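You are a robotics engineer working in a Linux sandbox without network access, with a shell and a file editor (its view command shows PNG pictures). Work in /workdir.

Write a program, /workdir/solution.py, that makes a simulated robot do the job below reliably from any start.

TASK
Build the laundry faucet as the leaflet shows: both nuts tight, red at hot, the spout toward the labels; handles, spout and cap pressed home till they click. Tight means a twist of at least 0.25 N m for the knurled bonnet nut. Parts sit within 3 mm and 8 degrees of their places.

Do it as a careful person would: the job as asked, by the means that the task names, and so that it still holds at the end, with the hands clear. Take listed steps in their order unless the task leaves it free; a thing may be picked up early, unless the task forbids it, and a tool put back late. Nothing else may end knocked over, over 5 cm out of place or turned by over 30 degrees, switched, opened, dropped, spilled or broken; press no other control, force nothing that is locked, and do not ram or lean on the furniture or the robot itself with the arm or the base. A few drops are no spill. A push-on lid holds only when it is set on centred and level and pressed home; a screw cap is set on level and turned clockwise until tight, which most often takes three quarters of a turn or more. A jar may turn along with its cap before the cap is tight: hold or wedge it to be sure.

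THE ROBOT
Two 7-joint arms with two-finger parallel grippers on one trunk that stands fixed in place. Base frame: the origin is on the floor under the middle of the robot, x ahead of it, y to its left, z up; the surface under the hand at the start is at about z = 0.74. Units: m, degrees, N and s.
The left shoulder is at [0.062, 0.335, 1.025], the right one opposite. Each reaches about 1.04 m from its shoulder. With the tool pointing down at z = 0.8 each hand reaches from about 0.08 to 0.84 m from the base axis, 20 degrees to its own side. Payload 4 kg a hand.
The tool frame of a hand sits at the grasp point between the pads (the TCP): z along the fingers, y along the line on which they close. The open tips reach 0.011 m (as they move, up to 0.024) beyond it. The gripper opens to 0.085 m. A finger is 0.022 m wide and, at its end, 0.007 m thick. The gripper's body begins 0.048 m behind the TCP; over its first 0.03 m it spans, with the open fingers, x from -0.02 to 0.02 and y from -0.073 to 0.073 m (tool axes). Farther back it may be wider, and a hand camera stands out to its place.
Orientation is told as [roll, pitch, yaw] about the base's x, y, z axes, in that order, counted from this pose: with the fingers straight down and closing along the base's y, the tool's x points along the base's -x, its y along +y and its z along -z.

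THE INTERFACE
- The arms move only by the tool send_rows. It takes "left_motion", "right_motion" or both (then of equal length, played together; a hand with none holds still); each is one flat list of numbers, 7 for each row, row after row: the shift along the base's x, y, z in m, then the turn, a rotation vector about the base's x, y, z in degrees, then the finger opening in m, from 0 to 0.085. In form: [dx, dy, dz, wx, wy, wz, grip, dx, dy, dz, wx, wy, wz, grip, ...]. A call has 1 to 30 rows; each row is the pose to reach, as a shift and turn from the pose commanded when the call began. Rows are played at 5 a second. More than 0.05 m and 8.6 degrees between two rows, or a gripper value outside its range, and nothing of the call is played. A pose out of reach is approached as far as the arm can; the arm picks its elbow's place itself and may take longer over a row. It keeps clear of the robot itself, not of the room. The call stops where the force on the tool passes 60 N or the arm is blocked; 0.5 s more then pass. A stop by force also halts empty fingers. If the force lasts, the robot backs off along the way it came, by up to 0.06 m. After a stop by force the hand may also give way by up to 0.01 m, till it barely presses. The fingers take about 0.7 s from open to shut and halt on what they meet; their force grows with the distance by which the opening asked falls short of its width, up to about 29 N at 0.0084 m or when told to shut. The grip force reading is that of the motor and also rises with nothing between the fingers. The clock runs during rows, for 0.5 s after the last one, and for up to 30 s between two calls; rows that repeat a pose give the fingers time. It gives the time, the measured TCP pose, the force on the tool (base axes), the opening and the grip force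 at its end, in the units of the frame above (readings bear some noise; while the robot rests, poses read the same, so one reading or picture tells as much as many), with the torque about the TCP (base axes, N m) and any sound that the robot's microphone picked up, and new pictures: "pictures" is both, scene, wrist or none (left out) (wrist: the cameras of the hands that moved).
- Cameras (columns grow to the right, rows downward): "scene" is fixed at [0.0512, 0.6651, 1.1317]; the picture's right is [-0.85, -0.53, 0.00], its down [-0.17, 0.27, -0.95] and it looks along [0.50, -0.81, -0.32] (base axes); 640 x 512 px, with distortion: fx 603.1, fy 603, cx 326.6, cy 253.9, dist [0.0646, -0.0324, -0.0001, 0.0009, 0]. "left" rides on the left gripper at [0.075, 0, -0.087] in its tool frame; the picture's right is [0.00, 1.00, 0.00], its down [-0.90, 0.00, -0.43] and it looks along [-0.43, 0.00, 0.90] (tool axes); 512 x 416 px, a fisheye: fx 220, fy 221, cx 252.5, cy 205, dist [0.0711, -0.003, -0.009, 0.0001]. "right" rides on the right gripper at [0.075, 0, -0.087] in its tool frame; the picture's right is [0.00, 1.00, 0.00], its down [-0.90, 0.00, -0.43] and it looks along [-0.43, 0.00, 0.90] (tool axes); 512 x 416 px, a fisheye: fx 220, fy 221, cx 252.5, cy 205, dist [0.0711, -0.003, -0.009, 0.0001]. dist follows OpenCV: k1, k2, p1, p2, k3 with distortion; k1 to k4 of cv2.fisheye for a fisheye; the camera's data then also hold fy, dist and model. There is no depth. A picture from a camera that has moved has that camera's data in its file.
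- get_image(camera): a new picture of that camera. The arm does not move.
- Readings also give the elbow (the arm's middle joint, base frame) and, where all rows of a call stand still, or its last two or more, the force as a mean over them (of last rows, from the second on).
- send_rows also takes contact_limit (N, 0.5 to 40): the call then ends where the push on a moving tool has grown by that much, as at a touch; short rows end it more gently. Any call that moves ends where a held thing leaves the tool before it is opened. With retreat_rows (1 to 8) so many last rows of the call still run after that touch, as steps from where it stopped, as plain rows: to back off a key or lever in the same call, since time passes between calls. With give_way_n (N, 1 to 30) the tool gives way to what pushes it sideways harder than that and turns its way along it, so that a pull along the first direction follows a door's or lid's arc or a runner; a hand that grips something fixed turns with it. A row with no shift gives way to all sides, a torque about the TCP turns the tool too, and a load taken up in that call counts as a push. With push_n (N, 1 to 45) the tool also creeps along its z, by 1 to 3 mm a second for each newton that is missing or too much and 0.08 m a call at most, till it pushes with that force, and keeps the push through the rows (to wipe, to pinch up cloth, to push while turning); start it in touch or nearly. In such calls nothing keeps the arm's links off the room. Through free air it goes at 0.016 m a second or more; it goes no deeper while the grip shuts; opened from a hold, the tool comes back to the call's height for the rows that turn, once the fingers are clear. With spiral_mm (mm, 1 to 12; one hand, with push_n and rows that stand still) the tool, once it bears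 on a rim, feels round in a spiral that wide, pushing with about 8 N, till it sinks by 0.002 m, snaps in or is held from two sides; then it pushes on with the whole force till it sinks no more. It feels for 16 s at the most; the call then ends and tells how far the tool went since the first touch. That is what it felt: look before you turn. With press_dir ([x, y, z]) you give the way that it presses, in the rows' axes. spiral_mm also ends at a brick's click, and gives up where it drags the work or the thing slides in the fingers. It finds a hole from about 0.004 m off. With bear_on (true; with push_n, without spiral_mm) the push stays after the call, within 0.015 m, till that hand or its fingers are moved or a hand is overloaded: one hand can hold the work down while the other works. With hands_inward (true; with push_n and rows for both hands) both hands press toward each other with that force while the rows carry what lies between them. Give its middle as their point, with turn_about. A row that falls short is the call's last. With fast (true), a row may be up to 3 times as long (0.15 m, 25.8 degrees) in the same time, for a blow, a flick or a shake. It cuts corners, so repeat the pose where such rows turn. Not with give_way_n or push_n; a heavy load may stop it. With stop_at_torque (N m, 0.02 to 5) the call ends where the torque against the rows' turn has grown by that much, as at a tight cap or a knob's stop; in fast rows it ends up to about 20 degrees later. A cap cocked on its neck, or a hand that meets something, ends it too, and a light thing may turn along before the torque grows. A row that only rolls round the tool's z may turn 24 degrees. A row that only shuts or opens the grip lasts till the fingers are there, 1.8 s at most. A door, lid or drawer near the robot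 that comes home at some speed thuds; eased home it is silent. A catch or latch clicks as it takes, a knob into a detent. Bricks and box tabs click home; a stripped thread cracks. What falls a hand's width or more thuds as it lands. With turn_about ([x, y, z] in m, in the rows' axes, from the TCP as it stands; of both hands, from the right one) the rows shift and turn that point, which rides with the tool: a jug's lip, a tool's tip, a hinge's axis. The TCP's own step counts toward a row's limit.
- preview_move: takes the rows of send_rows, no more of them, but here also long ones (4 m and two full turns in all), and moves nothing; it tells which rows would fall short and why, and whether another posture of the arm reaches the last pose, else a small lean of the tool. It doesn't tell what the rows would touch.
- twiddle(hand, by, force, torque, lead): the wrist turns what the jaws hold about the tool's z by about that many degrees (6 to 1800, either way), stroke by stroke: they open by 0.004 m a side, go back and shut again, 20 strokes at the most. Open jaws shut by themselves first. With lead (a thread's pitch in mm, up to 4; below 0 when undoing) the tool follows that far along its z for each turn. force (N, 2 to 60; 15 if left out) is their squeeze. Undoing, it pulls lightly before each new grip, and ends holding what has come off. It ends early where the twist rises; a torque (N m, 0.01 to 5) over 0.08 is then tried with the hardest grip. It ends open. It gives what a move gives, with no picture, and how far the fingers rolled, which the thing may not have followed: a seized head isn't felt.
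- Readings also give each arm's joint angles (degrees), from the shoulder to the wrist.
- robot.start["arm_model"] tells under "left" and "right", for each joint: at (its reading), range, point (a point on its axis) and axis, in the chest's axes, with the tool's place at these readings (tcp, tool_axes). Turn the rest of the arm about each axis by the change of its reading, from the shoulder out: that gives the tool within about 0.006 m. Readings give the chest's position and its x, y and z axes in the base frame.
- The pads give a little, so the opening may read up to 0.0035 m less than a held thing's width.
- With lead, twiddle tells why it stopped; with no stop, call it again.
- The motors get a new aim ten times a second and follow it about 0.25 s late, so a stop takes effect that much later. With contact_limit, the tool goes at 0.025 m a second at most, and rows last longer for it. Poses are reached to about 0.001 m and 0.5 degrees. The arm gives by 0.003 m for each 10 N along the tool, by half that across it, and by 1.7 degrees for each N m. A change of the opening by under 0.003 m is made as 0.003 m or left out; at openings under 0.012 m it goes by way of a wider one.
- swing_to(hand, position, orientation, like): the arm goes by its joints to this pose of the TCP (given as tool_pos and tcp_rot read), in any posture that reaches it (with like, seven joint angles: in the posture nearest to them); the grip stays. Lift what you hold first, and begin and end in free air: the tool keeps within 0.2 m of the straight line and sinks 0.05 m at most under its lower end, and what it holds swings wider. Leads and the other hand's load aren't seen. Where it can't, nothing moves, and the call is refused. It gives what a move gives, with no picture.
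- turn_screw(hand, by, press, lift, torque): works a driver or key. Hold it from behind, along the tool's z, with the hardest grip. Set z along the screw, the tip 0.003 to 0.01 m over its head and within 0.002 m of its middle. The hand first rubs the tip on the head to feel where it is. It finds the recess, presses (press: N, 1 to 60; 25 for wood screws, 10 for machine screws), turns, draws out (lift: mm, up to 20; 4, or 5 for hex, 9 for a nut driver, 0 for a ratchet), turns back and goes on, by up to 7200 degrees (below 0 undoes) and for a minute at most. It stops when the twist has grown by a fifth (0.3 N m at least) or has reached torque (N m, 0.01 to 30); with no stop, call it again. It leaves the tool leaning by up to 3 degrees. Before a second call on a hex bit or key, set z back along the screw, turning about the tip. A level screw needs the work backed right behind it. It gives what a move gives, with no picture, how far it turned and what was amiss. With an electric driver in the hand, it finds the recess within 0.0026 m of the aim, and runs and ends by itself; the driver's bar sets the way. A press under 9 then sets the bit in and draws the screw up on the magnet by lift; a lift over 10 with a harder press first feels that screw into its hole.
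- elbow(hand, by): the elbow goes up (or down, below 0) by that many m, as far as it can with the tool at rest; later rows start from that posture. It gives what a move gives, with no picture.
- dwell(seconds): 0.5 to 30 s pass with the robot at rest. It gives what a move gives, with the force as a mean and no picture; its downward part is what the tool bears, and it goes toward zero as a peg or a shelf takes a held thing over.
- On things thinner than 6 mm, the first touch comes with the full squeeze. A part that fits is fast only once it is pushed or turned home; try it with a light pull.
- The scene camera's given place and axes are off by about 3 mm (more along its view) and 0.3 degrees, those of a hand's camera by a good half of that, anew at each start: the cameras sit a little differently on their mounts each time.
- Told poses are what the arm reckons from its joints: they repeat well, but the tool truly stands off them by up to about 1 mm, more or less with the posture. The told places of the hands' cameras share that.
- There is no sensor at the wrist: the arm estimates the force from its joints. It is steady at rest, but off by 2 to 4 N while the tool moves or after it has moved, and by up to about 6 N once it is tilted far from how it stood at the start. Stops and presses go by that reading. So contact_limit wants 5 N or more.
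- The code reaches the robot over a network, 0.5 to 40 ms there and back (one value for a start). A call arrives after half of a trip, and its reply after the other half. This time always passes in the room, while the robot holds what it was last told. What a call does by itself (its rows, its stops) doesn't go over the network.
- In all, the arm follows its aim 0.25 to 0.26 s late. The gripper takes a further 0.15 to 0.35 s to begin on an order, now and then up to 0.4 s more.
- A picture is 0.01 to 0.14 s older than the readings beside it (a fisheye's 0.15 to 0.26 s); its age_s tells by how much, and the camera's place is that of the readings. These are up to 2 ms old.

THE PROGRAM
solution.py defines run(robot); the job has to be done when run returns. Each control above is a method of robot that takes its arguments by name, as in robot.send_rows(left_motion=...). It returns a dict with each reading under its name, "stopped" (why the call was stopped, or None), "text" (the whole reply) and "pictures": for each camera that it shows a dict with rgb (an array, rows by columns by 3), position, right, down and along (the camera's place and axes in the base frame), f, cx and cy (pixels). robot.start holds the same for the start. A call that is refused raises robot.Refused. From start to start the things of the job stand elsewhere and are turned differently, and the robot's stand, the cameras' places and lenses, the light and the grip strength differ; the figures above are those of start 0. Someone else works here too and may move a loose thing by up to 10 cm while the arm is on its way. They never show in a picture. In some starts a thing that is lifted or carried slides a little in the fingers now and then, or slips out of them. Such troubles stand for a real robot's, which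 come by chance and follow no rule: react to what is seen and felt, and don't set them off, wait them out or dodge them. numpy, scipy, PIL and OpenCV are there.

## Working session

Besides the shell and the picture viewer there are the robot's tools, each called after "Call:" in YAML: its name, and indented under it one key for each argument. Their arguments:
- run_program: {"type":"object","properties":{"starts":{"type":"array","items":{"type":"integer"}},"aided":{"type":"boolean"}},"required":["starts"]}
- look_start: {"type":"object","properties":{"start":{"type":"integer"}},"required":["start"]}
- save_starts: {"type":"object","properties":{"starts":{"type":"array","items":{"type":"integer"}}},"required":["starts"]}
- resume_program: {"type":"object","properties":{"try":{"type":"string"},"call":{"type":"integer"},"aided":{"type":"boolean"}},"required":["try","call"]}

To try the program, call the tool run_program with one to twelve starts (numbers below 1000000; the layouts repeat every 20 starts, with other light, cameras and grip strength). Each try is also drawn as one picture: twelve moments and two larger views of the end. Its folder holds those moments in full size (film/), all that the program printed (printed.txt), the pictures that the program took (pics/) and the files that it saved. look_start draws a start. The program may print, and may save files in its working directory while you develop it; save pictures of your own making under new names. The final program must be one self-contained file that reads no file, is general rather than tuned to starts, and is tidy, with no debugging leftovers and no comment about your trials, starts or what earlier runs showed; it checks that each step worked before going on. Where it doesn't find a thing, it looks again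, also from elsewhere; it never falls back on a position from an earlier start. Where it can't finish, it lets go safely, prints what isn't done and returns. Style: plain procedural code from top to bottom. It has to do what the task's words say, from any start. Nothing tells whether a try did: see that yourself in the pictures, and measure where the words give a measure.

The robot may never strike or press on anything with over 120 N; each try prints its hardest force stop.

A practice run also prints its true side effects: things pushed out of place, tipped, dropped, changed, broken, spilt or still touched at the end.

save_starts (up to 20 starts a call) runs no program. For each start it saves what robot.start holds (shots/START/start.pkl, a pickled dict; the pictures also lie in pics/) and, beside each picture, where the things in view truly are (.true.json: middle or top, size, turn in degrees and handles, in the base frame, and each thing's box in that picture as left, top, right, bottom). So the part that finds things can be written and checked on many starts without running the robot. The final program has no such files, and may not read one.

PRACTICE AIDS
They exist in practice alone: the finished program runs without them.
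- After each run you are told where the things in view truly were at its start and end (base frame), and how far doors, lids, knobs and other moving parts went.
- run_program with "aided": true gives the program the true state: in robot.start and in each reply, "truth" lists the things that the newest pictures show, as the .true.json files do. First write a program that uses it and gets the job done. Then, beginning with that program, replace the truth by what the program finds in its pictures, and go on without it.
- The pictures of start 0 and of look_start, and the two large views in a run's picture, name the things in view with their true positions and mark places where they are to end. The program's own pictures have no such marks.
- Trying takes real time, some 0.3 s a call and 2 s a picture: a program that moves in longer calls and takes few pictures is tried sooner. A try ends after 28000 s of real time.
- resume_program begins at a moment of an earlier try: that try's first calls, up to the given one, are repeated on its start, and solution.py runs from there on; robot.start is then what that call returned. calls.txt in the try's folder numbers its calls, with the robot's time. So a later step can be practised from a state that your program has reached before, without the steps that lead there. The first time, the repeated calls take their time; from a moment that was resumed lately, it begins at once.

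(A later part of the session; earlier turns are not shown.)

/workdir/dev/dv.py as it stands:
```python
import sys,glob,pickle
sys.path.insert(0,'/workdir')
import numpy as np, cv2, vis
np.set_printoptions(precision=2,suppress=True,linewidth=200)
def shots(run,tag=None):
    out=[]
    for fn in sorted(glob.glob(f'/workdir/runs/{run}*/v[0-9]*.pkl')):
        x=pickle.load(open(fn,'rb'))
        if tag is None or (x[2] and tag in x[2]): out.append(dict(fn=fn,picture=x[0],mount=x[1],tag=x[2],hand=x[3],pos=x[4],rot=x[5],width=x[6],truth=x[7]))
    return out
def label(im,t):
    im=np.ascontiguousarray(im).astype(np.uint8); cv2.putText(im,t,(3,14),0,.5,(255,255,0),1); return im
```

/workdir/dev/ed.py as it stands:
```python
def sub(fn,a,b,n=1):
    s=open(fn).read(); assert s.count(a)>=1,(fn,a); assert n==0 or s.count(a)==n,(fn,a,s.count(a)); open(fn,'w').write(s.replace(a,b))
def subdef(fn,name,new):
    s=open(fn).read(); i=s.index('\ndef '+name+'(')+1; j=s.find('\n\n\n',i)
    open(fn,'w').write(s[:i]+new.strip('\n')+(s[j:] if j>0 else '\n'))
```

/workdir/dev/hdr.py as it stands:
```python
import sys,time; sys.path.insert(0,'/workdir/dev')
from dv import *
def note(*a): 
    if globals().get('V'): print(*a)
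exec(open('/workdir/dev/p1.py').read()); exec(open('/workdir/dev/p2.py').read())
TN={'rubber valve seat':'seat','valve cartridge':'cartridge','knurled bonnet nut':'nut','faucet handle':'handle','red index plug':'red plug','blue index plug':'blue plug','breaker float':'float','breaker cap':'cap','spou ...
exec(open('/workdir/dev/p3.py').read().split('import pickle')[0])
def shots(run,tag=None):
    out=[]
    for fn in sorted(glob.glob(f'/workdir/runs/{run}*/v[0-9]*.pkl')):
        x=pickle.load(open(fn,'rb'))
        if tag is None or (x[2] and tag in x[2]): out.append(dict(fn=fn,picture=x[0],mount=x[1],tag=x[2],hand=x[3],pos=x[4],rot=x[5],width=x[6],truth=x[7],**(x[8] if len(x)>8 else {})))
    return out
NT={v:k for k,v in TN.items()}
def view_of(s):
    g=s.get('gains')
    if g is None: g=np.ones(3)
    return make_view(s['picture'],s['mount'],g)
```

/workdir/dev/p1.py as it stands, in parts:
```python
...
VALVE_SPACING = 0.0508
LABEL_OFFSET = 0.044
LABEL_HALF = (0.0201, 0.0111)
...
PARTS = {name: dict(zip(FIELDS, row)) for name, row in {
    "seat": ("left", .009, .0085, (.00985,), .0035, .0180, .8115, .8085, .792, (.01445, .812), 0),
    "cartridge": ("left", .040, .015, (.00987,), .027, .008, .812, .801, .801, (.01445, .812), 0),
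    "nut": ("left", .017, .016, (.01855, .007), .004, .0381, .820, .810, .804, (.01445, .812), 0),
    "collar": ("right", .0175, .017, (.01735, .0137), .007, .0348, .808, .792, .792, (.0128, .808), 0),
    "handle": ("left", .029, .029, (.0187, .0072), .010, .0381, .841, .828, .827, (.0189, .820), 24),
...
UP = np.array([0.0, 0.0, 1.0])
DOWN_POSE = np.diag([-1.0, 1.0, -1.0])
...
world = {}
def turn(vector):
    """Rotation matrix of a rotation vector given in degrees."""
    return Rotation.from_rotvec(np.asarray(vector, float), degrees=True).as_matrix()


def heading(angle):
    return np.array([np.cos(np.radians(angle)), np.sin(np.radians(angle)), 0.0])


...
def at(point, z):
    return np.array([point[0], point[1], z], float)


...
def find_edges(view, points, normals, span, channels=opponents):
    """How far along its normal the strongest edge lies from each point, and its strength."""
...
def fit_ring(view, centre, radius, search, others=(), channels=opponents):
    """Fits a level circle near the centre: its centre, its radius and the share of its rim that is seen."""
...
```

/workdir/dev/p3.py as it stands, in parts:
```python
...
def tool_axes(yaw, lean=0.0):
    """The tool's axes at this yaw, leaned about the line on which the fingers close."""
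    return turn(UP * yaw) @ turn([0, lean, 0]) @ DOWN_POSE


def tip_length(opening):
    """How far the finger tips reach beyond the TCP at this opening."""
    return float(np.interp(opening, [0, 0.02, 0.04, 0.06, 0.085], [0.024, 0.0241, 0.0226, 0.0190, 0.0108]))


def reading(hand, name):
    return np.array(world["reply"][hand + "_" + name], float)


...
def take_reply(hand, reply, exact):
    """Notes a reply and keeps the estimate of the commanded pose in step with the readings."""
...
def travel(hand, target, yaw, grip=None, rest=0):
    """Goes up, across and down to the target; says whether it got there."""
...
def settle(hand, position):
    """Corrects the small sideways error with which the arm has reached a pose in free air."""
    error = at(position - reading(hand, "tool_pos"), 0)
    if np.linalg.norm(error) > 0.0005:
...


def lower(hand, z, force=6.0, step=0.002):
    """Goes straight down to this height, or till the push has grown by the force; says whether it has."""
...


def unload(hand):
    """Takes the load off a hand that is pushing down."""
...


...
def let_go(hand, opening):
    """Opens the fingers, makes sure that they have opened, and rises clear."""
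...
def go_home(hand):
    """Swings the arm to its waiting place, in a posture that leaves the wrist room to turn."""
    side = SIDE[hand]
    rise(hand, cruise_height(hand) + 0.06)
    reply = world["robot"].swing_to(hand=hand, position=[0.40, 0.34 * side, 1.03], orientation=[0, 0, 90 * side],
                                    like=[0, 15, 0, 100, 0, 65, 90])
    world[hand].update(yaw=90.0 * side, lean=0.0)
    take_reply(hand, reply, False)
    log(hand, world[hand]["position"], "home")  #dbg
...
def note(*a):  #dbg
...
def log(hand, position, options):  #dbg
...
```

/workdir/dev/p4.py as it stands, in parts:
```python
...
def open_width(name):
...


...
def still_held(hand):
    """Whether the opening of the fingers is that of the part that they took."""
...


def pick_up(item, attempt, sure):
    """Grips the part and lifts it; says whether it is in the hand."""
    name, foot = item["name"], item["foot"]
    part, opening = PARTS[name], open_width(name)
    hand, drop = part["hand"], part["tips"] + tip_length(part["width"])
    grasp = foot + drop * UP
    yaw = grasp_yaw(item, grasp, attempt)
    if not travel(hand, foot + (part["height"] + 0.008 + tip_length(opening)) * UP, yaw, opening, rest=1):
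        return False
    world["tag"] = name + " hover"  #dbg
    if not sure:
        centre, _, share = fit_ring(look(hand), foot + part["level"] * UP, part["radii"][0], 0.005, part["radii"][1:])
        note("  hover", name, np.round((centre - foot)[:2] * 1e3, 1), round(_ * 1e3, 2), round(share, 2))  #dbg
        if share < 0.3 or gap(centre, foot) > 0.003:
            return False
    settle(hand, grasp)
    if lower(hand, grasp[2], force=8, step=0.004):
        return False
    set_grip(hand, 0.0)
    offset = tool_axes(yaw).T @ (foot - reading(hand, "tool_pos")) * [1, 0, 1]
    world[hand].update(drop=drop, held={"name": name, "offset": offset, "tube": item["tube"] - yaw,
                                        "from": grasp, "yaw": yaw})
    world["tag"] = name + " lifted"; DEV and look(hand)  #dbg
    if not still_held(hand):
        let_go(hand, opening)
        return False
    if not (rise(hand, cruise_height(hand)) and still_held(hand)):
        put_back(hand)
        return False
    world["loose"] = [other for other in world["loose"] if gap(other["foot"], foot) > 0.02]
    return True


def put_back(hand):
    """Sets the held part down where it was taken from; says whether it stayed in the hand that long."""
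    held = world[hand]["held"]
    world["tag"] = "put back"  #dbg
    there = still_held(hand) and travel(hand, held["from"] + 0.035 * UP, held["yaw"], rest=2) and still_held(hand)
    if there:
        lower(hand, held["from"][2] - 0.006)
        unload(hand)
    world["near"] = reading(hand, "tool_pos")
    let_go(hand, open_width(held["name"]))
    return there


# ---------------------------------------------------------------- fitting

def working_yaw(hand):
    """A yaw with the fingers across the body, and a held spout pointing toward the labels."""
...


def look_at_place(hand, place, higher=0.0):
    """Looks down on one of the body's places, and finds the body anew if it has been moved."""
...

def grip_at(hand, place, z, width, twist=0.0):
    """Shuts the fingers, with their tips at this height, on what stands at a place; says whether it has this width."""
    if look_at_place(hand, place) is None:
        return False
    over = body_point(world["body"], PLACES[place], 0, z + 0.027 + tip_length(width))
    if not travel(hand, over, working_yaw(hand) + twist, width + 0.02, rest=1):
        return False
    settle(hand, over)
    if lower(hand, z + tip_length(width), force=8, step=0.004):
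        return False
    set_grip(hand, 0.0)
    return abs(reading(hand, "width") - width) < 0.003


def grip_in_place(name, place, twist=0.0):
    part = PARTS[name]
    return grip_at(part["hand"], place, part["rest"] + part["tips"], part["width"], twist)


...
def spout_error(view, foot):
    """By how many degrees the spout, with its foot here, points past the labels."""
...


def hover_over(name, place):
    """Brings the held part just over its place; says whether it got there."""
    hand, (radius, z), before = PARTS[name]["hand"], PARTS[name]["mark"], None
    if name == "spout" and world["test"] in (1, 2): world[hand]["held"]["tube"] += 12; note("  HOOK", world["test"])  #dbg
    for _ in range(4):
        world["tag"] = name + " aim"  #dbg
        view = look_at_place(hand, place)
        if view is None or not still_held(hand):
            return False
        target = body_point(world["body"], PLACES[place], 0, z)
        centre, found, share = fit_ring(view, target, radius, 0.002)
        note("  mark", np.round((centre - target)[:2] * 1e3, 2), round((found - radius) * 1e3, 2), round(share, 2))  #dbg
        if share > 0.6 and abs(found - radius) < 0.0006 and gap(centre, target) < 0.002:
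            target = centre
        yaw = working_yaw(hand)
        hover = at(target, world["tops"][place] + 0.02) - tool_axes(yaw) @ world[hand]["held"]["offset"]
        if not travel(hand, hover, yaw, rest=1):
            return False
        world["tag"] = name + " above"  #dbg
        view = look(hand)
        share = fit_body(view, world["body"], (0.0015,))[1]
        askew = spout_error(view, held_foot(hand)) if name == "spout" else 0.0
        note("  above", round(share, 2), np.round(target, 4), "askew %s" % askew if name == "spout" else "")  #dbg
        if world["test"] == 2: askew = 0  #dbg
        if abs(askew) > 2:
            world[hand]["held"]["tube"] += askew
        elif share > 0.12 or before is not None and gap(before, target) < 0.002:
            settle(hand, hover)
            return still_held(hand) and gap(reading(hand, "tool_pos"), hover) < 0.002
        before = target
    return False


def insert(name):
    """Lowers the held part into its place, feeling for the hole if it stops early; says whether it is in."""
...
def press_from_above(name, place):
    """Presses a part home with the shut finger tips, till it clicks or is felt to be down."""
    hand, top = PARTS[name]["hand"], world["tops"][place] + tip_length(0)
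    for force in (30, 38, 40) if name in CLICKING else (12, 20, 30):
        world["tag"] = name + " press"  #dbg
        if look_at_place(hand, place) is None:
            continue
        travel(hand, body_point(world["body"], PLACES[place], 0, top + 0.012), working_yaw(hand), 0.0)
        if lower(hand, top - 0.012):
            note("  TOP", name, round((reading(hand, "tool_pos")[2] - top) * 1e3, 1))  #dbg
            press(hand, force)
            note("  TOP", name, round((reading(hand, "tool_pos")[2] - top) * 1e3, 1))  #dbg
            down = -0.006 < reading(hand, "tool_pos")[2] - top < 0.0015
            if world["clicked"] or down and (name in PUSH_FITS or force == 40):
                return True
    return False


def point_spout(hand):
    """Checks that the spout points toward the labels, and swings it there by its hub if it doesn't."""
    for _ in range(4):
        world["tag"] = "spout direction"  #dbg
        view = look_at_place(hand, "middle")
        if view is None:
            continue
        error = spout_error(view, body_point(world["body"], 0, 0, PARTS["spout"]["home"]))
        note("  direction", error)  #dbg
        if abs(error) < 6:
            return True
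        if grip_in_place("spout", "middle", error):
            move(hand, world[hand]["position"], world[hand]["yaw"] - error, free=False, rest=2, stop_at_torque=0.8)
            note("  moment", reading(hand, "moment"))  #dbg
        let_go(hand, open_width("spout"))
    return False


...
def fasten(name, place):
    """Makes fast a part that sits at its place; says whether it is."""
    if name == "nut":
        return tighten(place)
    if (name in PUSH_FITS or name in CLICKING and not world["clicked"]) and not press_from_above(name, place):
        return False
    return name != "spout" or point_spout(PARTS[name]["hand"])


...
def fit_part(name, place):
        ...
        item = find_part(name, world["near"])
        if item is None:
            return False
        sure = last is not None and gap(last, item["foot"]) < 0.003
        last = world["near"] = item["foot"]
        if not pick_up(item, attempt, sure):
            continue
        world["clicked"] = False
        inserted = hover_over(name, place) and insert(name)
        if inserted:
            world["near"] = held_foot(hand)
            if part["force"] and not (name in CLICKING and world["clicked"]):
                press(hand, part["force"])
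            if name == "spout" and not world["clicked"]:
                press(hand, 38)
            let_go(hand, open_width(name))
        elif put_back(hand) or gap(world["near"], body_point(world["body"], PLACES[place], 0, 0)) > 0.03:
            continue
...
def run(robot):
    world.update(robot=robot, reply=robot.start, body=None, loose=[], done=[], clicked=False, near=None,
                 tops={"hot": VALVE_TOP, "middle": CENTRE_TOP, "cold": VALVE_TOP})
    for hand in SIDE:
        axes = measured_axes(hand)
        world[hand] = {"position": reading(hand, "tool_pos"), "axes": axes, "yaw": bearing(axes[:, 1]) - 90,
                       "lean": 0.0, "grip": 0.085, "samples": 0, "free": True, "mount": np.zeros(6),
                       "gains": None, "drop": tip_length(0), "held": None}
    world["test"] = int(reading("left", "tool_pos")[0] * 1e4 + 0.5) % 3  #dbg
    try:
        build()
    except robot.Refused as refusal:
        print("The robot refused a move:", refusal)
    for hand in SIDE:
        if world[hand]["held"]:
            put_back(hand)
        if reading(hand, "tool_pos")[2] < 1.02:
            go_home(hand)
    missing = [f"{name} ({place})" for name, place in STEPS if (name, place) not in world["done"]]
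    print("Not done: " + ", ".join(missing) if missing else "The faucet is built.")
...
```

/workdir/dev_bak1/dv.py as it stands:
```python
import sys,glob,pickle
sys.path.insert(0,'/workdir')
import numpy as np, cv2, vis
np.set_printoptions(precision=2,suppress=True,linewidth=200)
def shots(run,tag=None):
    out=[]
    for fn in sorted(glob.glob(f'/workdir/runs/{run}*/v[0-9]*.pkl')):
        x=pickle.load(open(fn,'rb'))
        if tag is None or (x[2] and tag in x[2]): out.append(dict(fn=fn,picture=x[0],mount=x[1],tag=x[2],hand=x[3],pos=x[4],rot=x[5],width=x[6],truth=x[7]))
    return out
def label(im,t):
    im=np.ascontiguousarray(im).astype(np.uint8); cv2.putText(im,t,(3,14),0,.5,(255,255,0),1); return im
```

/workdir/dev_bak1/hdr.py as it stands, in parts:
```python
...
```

View /workdir/dev/o.png

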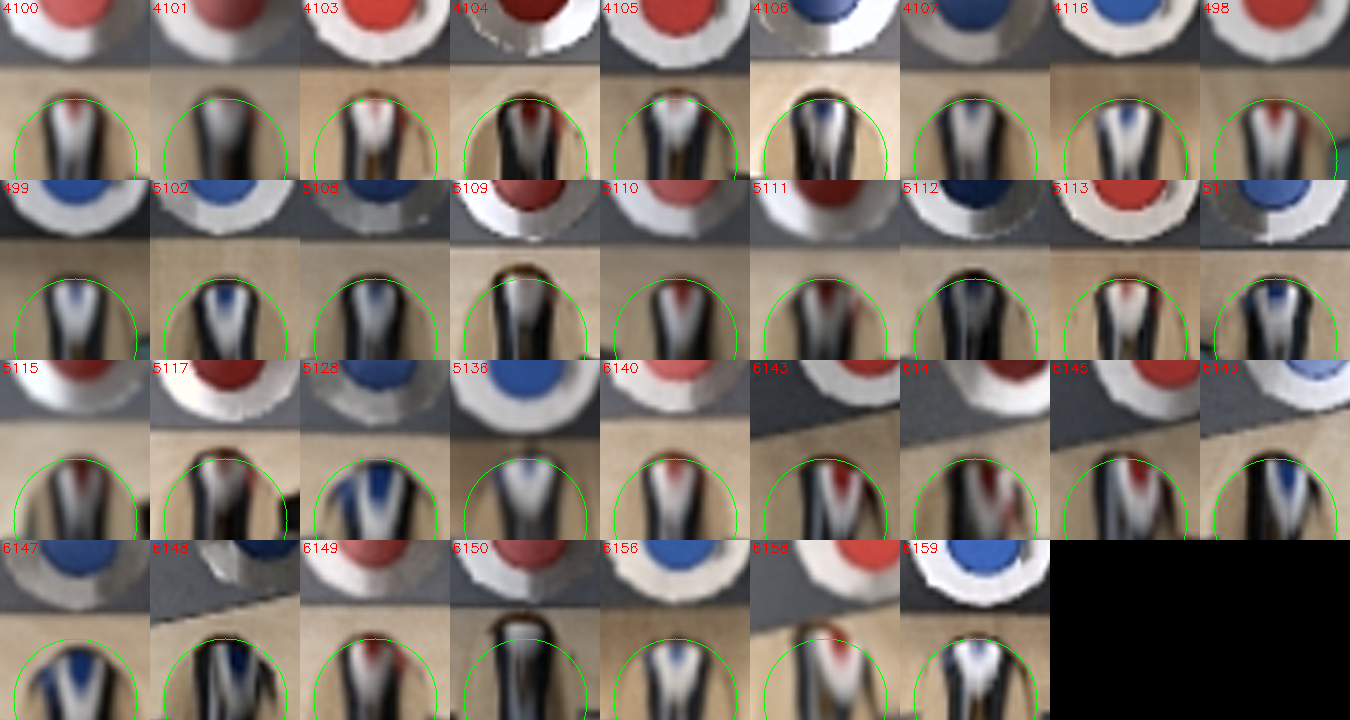

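```bash
cd /workdir; cat > dev/t_x4.py <<'E'
exec(open('/workdir/dev/hdr.py').read())
for d in sorted(glob.glob('/workdir/runs/01[456]*')):
    run=d.split('/')[-1]
    S=[s for s in shots(run,'spout aim') if s['fn'].startswith(d+'/') and s.get('held')]
    out=[]
    for s in S:
        h=s['held']; axes=Rotation.from_euler('xyz',s['rot'],degrees=True).as_matrix()@DOWN_POSE
        foot=s['pos']+axes@h['offset']; view=view_of(s)
        top = foot + PARTS["spout"]["level"] * UP
        centre, r, share = fit_ring(view, top + 0.003 * axes[:, 0], 0.0113, 0.0035, (0.007,))
        slide = 1.35 * ((centre - top) @ axes[:, 0] - 0.001)
        normals = np.array([turn(UP * angle) @ axes[:, 0] for angle in range(-16, 17, 4)])
        ends, st = find_edges(view, foot + (0.016 - slide) * UP + .0137 * normals, normals, 0.007, lambda rgb: -rgb.mean(axis=2))
        t=[t for t in s['truth'] if t['name']=='swing spout'][0]
        e=axes.T@(np.array(t['handles'][0])-foot-.05*UP)*1e3
        out.append(f"sh{share:.2f} slide {slide*1e3:.1f} end {np.median(ends)*1e3:.1f} ptp {np.ptp(ends)*1e3:.1f} st {np.median(st):.1f} true {np.round(e,1)} tilt {t['tilt']}")
    if out: print(run,' | '.join(out))
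E
python3 dev/t_x4.py
```

```text
014_start100 sh0.80 slide -0.5 end 0.6 ptp 6.9 st 4.7 true [ 1.7 -0.7 -0.4] tilt 0
014_start101 sh0.78 slide 1.3 end 1.2 ptp 6.2 st 2.4 true [ 0.7 -0.1  0.8] tilt 0
014_start103 sh0.61 slide 0.1 end 6.7 ptp 6.8 st 4.5 true [0.3 0.2 0.1] tilt 1
014_start104 sh0.80 slide -0.7 end 0.2 ptp 1.3 st 9.2 true [-0.4  0.2 -0.2] tilt 0
014_start105 sh0.71 slide 1.9 end 5.5 ptp 5.9 st 9.3 true [1.  0.3 0. ] tilt 0
014_start106 sh0.59 slide 2.3 end 0.4 ptp 0.8 st 11.6 true [ 1.1 -0.2  0.6] tilt 0
014_start107 sh0.69 slide -0.2 end 0.3 ptp 0.7 st 5.1 true [-1.  -0.2 -0. ] tilt 0
014_start116 sh0.70 slide -0.5 end -0.5 ptp 8.1 st 2.3 true [-1.3 -0.7  0.4] tilt 0
014_start98 sh0.80 slide -2.2 end 6.8 ptp 8.1 st 3.1 true [-0.8 -0.2 -0.3] tilt 0
014_start99 sh0.72 slide 0.3 end 0.1 ptp 0.3 st 2.9 true [ 0.1 -0.1  0.5] tilt 0
015_start102 sh0.72 slide -1.2 end -0.7 ptp 0.6 st 7.0 true [-1.3 -0.6  0.8] tilt 0
015_start108 sh0.57 slide -0.0 end 0.2 ptp 0.6 st 6.6 true [1.  0.2 0.1] tilt 0
015_start109 sh0.86 slide 1.9 end 2.0 ptp 5.8 st 8.6 true [0.9 0.3 2.1] tilt 2
015_start110 sh0.63 slide -2.6 end -0.7 ptp 1.0 st 4.3 true [-1.   0.   0.4] tilt 0
015_start111 sh0.51 slide 0.2 end -0.7 ptp 0.7 st 5.5 true [0.7 0.4 0.1] tilt 0
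015_start112 sh0.74 slide 0.7 end 0.9 ptp 1.4 st 8.8 true [ 1.1 -0.8 -0.8] tilt 0
015_start113 sh0.70 slide -1.0 end 6.9 ptp 7.6 st 4.5 true [ 0.5 -1.1  1. ] tilt 0
015_start114 sh0.84 slide 0.3 end 6.2 ptp 7.5 st 9.9 true [ 0.8 -0.4  0.4] tilt 0
015_start115 sh0.58 slide -1.1 end -0.5 ptp 0.8 st 5.7 true [-0.6  0.3  0.2] tilt 0
015_start117 sh0.76 slide 0.8 end 1.2 ptp 6.2 st 8.0 true [0.7 0.4 0.4] tilt 0
015_start128 sh0.72 slide 4.6 end -1.3 ptp 0.5 st 6.8 true [1.3 0.5 3.9] tilt 1
015_start136 sh0.84 slide 4.0 end 4.8 ptp 1.7 st 7.5 true [0.6 0.6 4.2] tilt 1
016_start140 sh0.79 slide 0.5 end 0.4 ptp 0.9 st 6.0 true [ 0.5 -0.5  0. ] tilt 0
016_start143 sh0.73 slide -1.5 end -0.0 ptp 0.9 st 5.1 true [-0.4  0.   0.1] tilt 0
016_start144 sh0.49 slide 0.6 end -0.3 ptp 0.8 st 5.2 true [-0.4  0.1  0.2] tilt 0
016_start145 sh0.79 slide 2.5 end 0.7 ptp 1.1 st 3.9 true [ 1.2 -0.3  0.6] tilt 0
016_start146 sh0.73 slide 0.1 end 0.3 ptp 1.1 st 7.8 true [ 0.3  0.5 -0.2] tilt 0
016_start147 sh0.32 slide 5.1 end -2.6 ptp 0.8 st 6.7 true [-0.   0.9  3.6] tilt 2 | sh0.64 slide 3.5 end -1.3 ptp 8.2 st 6.2 true [-0.9  1.   5. ] tilt 2 | sh0.71 slide 3.1 end -1.5 ptp 7.6 st 6.0 true [-0.6  0.7  4.8] tilt 2
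016_start148 sh0.84 slide 0.6 end -0.4 ptp 0.9 st 8.7 true [-0.9 -0.5  0.1] tilt 0
016_start149 sh0.76 slide -0.6 end 0.3 ptp 1.4 st 6.2 true [ 0.6  0.6 -0. ] tilt 0
016_start150 sh0.71 slide 5.3 end 4.3 ptp 4.3 st 4.7 true [ 2.2 -0.4  4.3] tilt 3 | sh0.76 slide 4.4 end 6.4 ptp 4.0 st 4.9 true [ 2.1 -0.2  4. ] tilt 4
016_start156 sh0.72 slide -1.1 end 6.8 ptp 6.9 st 6.0 true [-0.7 -0.5  0.3] tilt 0
016_start158 sh0.79 slide 5.2 end 1.2 ptp 9.7 st 2.1 true [ 1.  -0.5  4.8] tilt 2
016_start159 sh0.64 slide 0.2 end 6.0 ptp 6.9 st 13.8 true [ 1.9  0.  -0.4] tilt 0
```

```bash
cd /workdir; sed -i 's/lambda rgb: -rgb.mean(axis=2)/lambda rgb: np.minimum(rgb[..., 2] - rgb[..., :2].min(axis=2), 0)/' dev/t_x4.py; python3 dev/t_x4.py
```

```text
014_start100 sh0.80 slide -0.5 end -1.2 ptp 1.2 st 0.8 true [ 1.7 -0.7 -0.4] tilt 0
014_start101 sh0.78 slide 1.3 end -0.4 ptp 1.2 st 0.6 true [ 0.7 -0.1  0.8] tilt 0
014_start103 sh0.61 slide 0.1 end -1.1 ptp 1.3 st 1.3 true [0.3 0.2 0.1] tilt 1
014_start104 sh0.80 slide -0.7 end -1.8 ptp 1.2 st 1.0 true [-0.4  0.2 -0.2] tilt 0
014_start105 sh0.71 slide 1.9 end 0.1 ptp 1.1 st 1.1 true [1.  0.3 0. ] tilt 0
014_start106 sh0.59 slide 2.3 end -1.0 ptp 0.9 st 1.8 true [ 1.1 -0.2  0.6] tilt 0
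014_start107 sh0.69 slide -0.2 end -0.7 ptp 1.4 st 1.2 true [-1.  -0.2 -0. ] tilt 0
014_start116 sh0.70 slide -0.5 end -1.7 ptp 1.4 st 1.7 true [-1.3 -0.7  0.4] tilt 0
014_start98 sh0.80 slide -2.2 end -2.1 ptp 2.3 st 0.9 true [-0.8 -0.2 -0.3] tilt 0
014_start99 sh0.72 slide 0.3 end -1.2 ptp 1.3 st 1.2 true [ 0.1 -0.1  0.5] tilt 0
015_start102 sh0.72 slide -1.2 end -1.6 ptp 1.0 st 1.7 true [-1.3 -0.6  0.8] tilt 0
015_start108 sh0.57 slide -0.0 end -1.2 ptp 0.5 st 1.3 true [1.  0.2 0.1] tilt 0
015_start109 sh0.86 slide 1.9 end -0.3 ptp 0.5 st 0.9 true [0.9 0.3 2.1] tilt 2
015_start110 sh0.63 slide -2.6 end -2.3 ptp 1.6 st 0.8 true [-1.   0.   0.4] tilt 0
015_start111 sh0.51 slide 0.2 end -1.6 ptp 1.4 st 0.4 true [0.7 0.4 0.1] tilt 0
015_start112 sh0.74 slide 0.7 end -0.7 ptp 1.4 st 1.0 true [ 1.1 -0.8 -0.8] tilt 0
015_start113 sh0.70 slide -1.0 end -1.8 ptp 2.1 st 0.8 true [ 0.5 -1.1  1. ] tilt 0
015_start114 sh0.84 slide 0.3 end -1.1 ptp 1.0 st 1.7 true [ 0.8 -0.4  0.4] tilt 0
015_start115 sh0.58 slide -1.1 end -1.4 ptp 1.5 st 0.5 true [-0.6  0.3  0.2] tilt 0
015_start117 sh0.76 slide 0.8 end 0.5 ptp 1.8 st 0.7 true [0.7 0.4 0.4] tilt 0
015_start128 sh0.72 slide 4.6 end -1.1 ptp 1.3 st 1.4 true [1.3 0.5 3.9] tilt 1
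015_start136 sh0.84 slide 4.0 end -0.0 ptp 1.4 st 1.1 true [0.6 0.6 4.2] tilt 1
016_start140 sh0.79 slide 0.5 end -1.6 ptp 2.8 st 0.8 true [ 0.5 -0.5  0. ] tilt 0
016_start143 sh0.73 slide -1.5 end -2.2 ptp 1.1 st 0.8 true [-0.4  0.   0.1] tilt 0
016_start144 sh0.49 slide 0.6 end -2.3 ptp 1.4 st 0.7 true [-0.4  0.1  0.2] tilt 0
016_start145 sh0.79 slide 2.5 end -0.7 ptp 1.1 st 0.9 true [ 1.2 -0.3  0.6] tilt 0
016_start146 sh0.73 slide 0.1 end -0.4 ptp 1.7 st 1.4 true [ 0.3  0.5 -0.2] tilt 0
016_start147 sh0.32 slide 5.1 end -2.7 ptp 0.9 st 1.7 true [-0.   0.9  3.6] tilt 2 | sh0.64 slide 3.5 end -2.0 ptp 1.2 st 1.6 true [-0.9  1.   5. ] tilt 2 | sh0.71 slide 3.1 end -2.0 ptp 0.9 st 1.5 true [-0.6  0.7  4.8] tilt 2
016_start148 sh0.84 slide 0.6 end -1.6 ptp 0.8 st 1.5 true [-0.9 -0.5  0.1] tilt 0
016_start149 sh0.76 slide -0.6 end -1.2 ptp 2.4 st 0.5 true [ 0.6  0.6 -0. ] tilt 0
016_start150 sh0.71 slide 5.3 end 1.8 ptp 0.7 st 0.9 true [ 2.2 -0.4  4.3] tilt 3 | sh0.76 slide 4.4 end 2.2 ptp 0.7 st 0.8 true [ 2.1 -0.2  4. ] tilt 4
016_start156 sh0.72 slide -1.1 end -1.4 ptp 1.5 st 1.5 true [-0.7 -0.5  0.3] tilt 0
016_start158 sh0.79 slide 5.2 end 0.0 ptp 0.8 st 0.8 true [ 1.  -0.5  4.8] tilt 2
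016_start159 sh0.64 slide 0.2 end -0.7 ptp 0.5 st 2.1 true [ 1.9  0.  -0.4] tilt 0
```

```bash
cd /workdir; cp -r dev dev_bak2 2>/dev/null; python3 - <<'E'
exec(open('dev/ed.py').read())
f='dev/p4.py'
sub(f,'''    world[hand].update(drop=drop, held={"name": name, "offset": offset, "tube": item["tube"] - yaw,
                                        "from": grasp, "yaw": yaw})''','''    world[hand].update(drop=drop, held={"name": name, "item": item, "gripped": offset, "offset": offset,
                                        "tube": item["tube"] - yaw})''')
subdef(f,'put_back','''
def put_back(hand):
    """Sets the held part down where it was taken from; says whether it stayed in the hand that long."""
    held = world[hand]["held"]
    world["tag"] = "put back"  #dbg
    yaw = held["item"]["tube"] - held["tube"]
    goal = held["item"]["foot"] - tool_axes(yaw) @ held["offset"]
    there = still_held(hand) and travel(hand, goal + 0.035 * UP, yaw, rest=2) and still_held(hand)
    if there:
        settle(hand, goal)
        lower(hand, goal[2] - 0.006)
        unload(hand)
    world["near"] = reading(hand, "tool_pos")
    let_go(hand, open_width(held["name"]))
    return there
''')
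sub(f,'''def hover_over(name, place):''','''def follow_slide(hand, view):
    """Notes where the spout's foot has gone if its top rim shows that it has slid, and so tipped, in the fingers."""
    held, axes = world[hand]["held"], world[hand]["axes"]
    foot, forward = reading(hand, "tool_pos") + axes @ held["gripped"], axes[:, 0]
    top = foot + PARTS["spout"]["level"] * UP
    centre, _, share = fit_ring(view, top + 0.003 * forward, 0.0113, 0.0035, (0.007,))
    slide = 1.35 * ((centre - top) @ forward - 0.001)
    note("  slide", round(slide * 1e3, 1), round(share, 2))  #dbg
    if share > 0.45 and slide > 0.0025:
        normals = np.array([turn(UP * angle) @ forward for angle in range(-16, 17, 4)])
        riser_end = foot + (RISER_END - slide) * UP + RISER_RADIUS * normals
        shifts, strength = find_edges(view, riser_end, normals, 0.007,
                                      lambda rgb: np.minimum(rgb[..., 2] - rgb[..., :2].min(axis=2), 0))
        tipped = 1.3 * np.median(shifts) if np.median(strength) > 0.35 else 0.0
        sagged = 0.35 * slide * heading(world[hand]["yaw"] + held["tube"])
        held["offset"] = held["gripped"] + [tipped, 0, slide] - axes.T @ sagged
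        note("  slid", np.round((held["offset"] - held["gripped"]) * 1e3, 1), np.round(np.median(strength), 1))  #dbg


def hover_over(name, place):''')
sub(f,'''    if name == "spout" and world["test"] in (1, 2): world[hand]["held"]["tube"] += 12; note("  HOOK", world["test"])  #dbg\n''','')
sub(f,'''        if world["test"] == 2: askew = 0  #dbg\n''','')
sub(f,'''        view = look_at_place(hand, place)
        if view is None or not still_held(hand):
            return False
''','''        view = look_at_place(hand, place, 0.015 if name == "spout" else 0.0)
        if view is None or not still_held(hand):
            return False
        if name == "spout":
            follow_slide(hand, view)
''')
subdef(f,'point_spout','''
def points_at_labels(hand):
    """Whether the fitted spout is seen to point toward the labels."""
    for higher in (0.0, 0.03, 0.06):
        world["tag"] = "spout direction"  #dbg
        view = look_at_place(hand, "middle", higher)
        note("  direction", view and spout_error(view, at(world["body"], PARTS["spout"]["home"])))  #dbg
        if view is not None and abs(spout_error(view, at(world["body"], PARTS["spout"]["home"]))) < 8:
            return True
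    return False
''')
sub(f,'point_spout(PARTS','points_at_labels(PARTS')
sub(f,'def grip_at(hand, place, z, width, twist=0.0):','def grip_at(hand, place, z, width):')
sub(f,'working_yaw(hand) + twist,','working_yaw(hand),')
sub(f,'def grip_in_place(name, place, twist=0.0):','def grip_in_place(name, place):')
sub(f,'part["width"], twist)','part["width"])')
sub(f,'''world["test"] = int(reading("left", "tool_pos")[0] * 1e4 + 0.5) % 3  #dbg''','''world["test"] = int(reading("left", "tool_pos")[0] * 1e4 + 0.5) % 3  #dbg''')
sub('dev/p1.py','LABEL_OFFSET = 0.044','RISER_END = 0.016\nRISER_RADIUS = 0.0124\nLABEL_OFFSET = 0.044')
E
grep -n '"from"\|\["yaw"\]' dev/p4.py
```

```text
267:        sagged = 0.35 * slide * heading(world[hand]["yaw"] + held["tube"])
```

```bash
cd /workdir; python3 - <<'E'
exec(open('dev/ed.py').read())
f='dev/p3.py'
subdef(f,'tool_axes','''
def tool_axes(yaw):
    """The axes of the tool, pointing straight down, at this yaw."""
    return turn(UP * yaw) @ DOWN_POSE
''')
subdef(f,'move','''
def move(hand, position, yaw=None, grip=None, step=0.045, rest=0, free=True, **options):
    """Moves the TCP in a straight line; a yaw or an opening that is left out stays as it is."""
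    arm = world[hand]
    start, start_yaw = arm["position"], arm["yaw"]
    swing = 0.0 if yaw is None else yaw - start_yaw
    arm["grip"], arm["free"] = arm["grip"] if grip is None else float(np.clip(grip, 0, 0.085)), free
    count = max(1, int(np.ceil(max(np.linalg.norm(position - start) / step, abs(swing) / 7.8))))
    for shares in np.array_split(np.arange(1, count + 1) / count, int(np.ceil(count / 22))):
        rows = []
        for share in shares:
            point, angle = start + share * (position - start), start_yaw + share * swing
            spin = Rotation.from_matrix(tool_axes(angle) @ arm["axes"].T).as_rotvec(degrees=True)
            rows += [*(point - arm["position"]), *spin, arm["grip"]]
        rows += rows[-7:] * (rest if shares[-1] == 1 else 0)
        reply = world["robot"].send_rows(**{hand + "_motion": [float(v) for v in rows]}, pictures="none", **options)
        arm.update(position=point, yaw=angle, axes=tool_axes(angle))
        take_reply(hand, reply, not reply["stopped"] and "push_n" not in options)
        log(hand, position, options)  #dbg
        if reply["stopped"]:
            break
    return reply
''')
sub(f,'world[hand].update(yaw=90.0 * side, lean=0.0)','world[hand]["yaw"] = 90.0 * side')
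f='dev/p4.py'
sub(f,'''                       "lean": 0.0, "grip": 0.085, "samples": 0, "free": True, "mount": np.zeros(6),
                       "gains": None, "drop": tip_length(0), "held": None}''','''                       "grip": 0.085, "samples": 0, "free": True, "mount": np.zeros(6), "gains": None,
                       "drop": tip_length(0), "held": None}''')
sub(f,'''        inserted = hover_over(name, place) and insert(name)
''','''        if name == "spout" and attempt == 0 and world["test"] == 1: note("  HOOK"); hover_over(name, place); put_back(hand); continue  #dbg
        inserted = hover_over(name, place) and insert(name)
''')
E
grep -n lean dev/p*.py; cat dev/p1.py dev/p2.py dev/p3.py dev/p4.py > solution.py; python3 -c "import ast;ast.parse(open('solution.py').read())"
```

```text
(no output)
```

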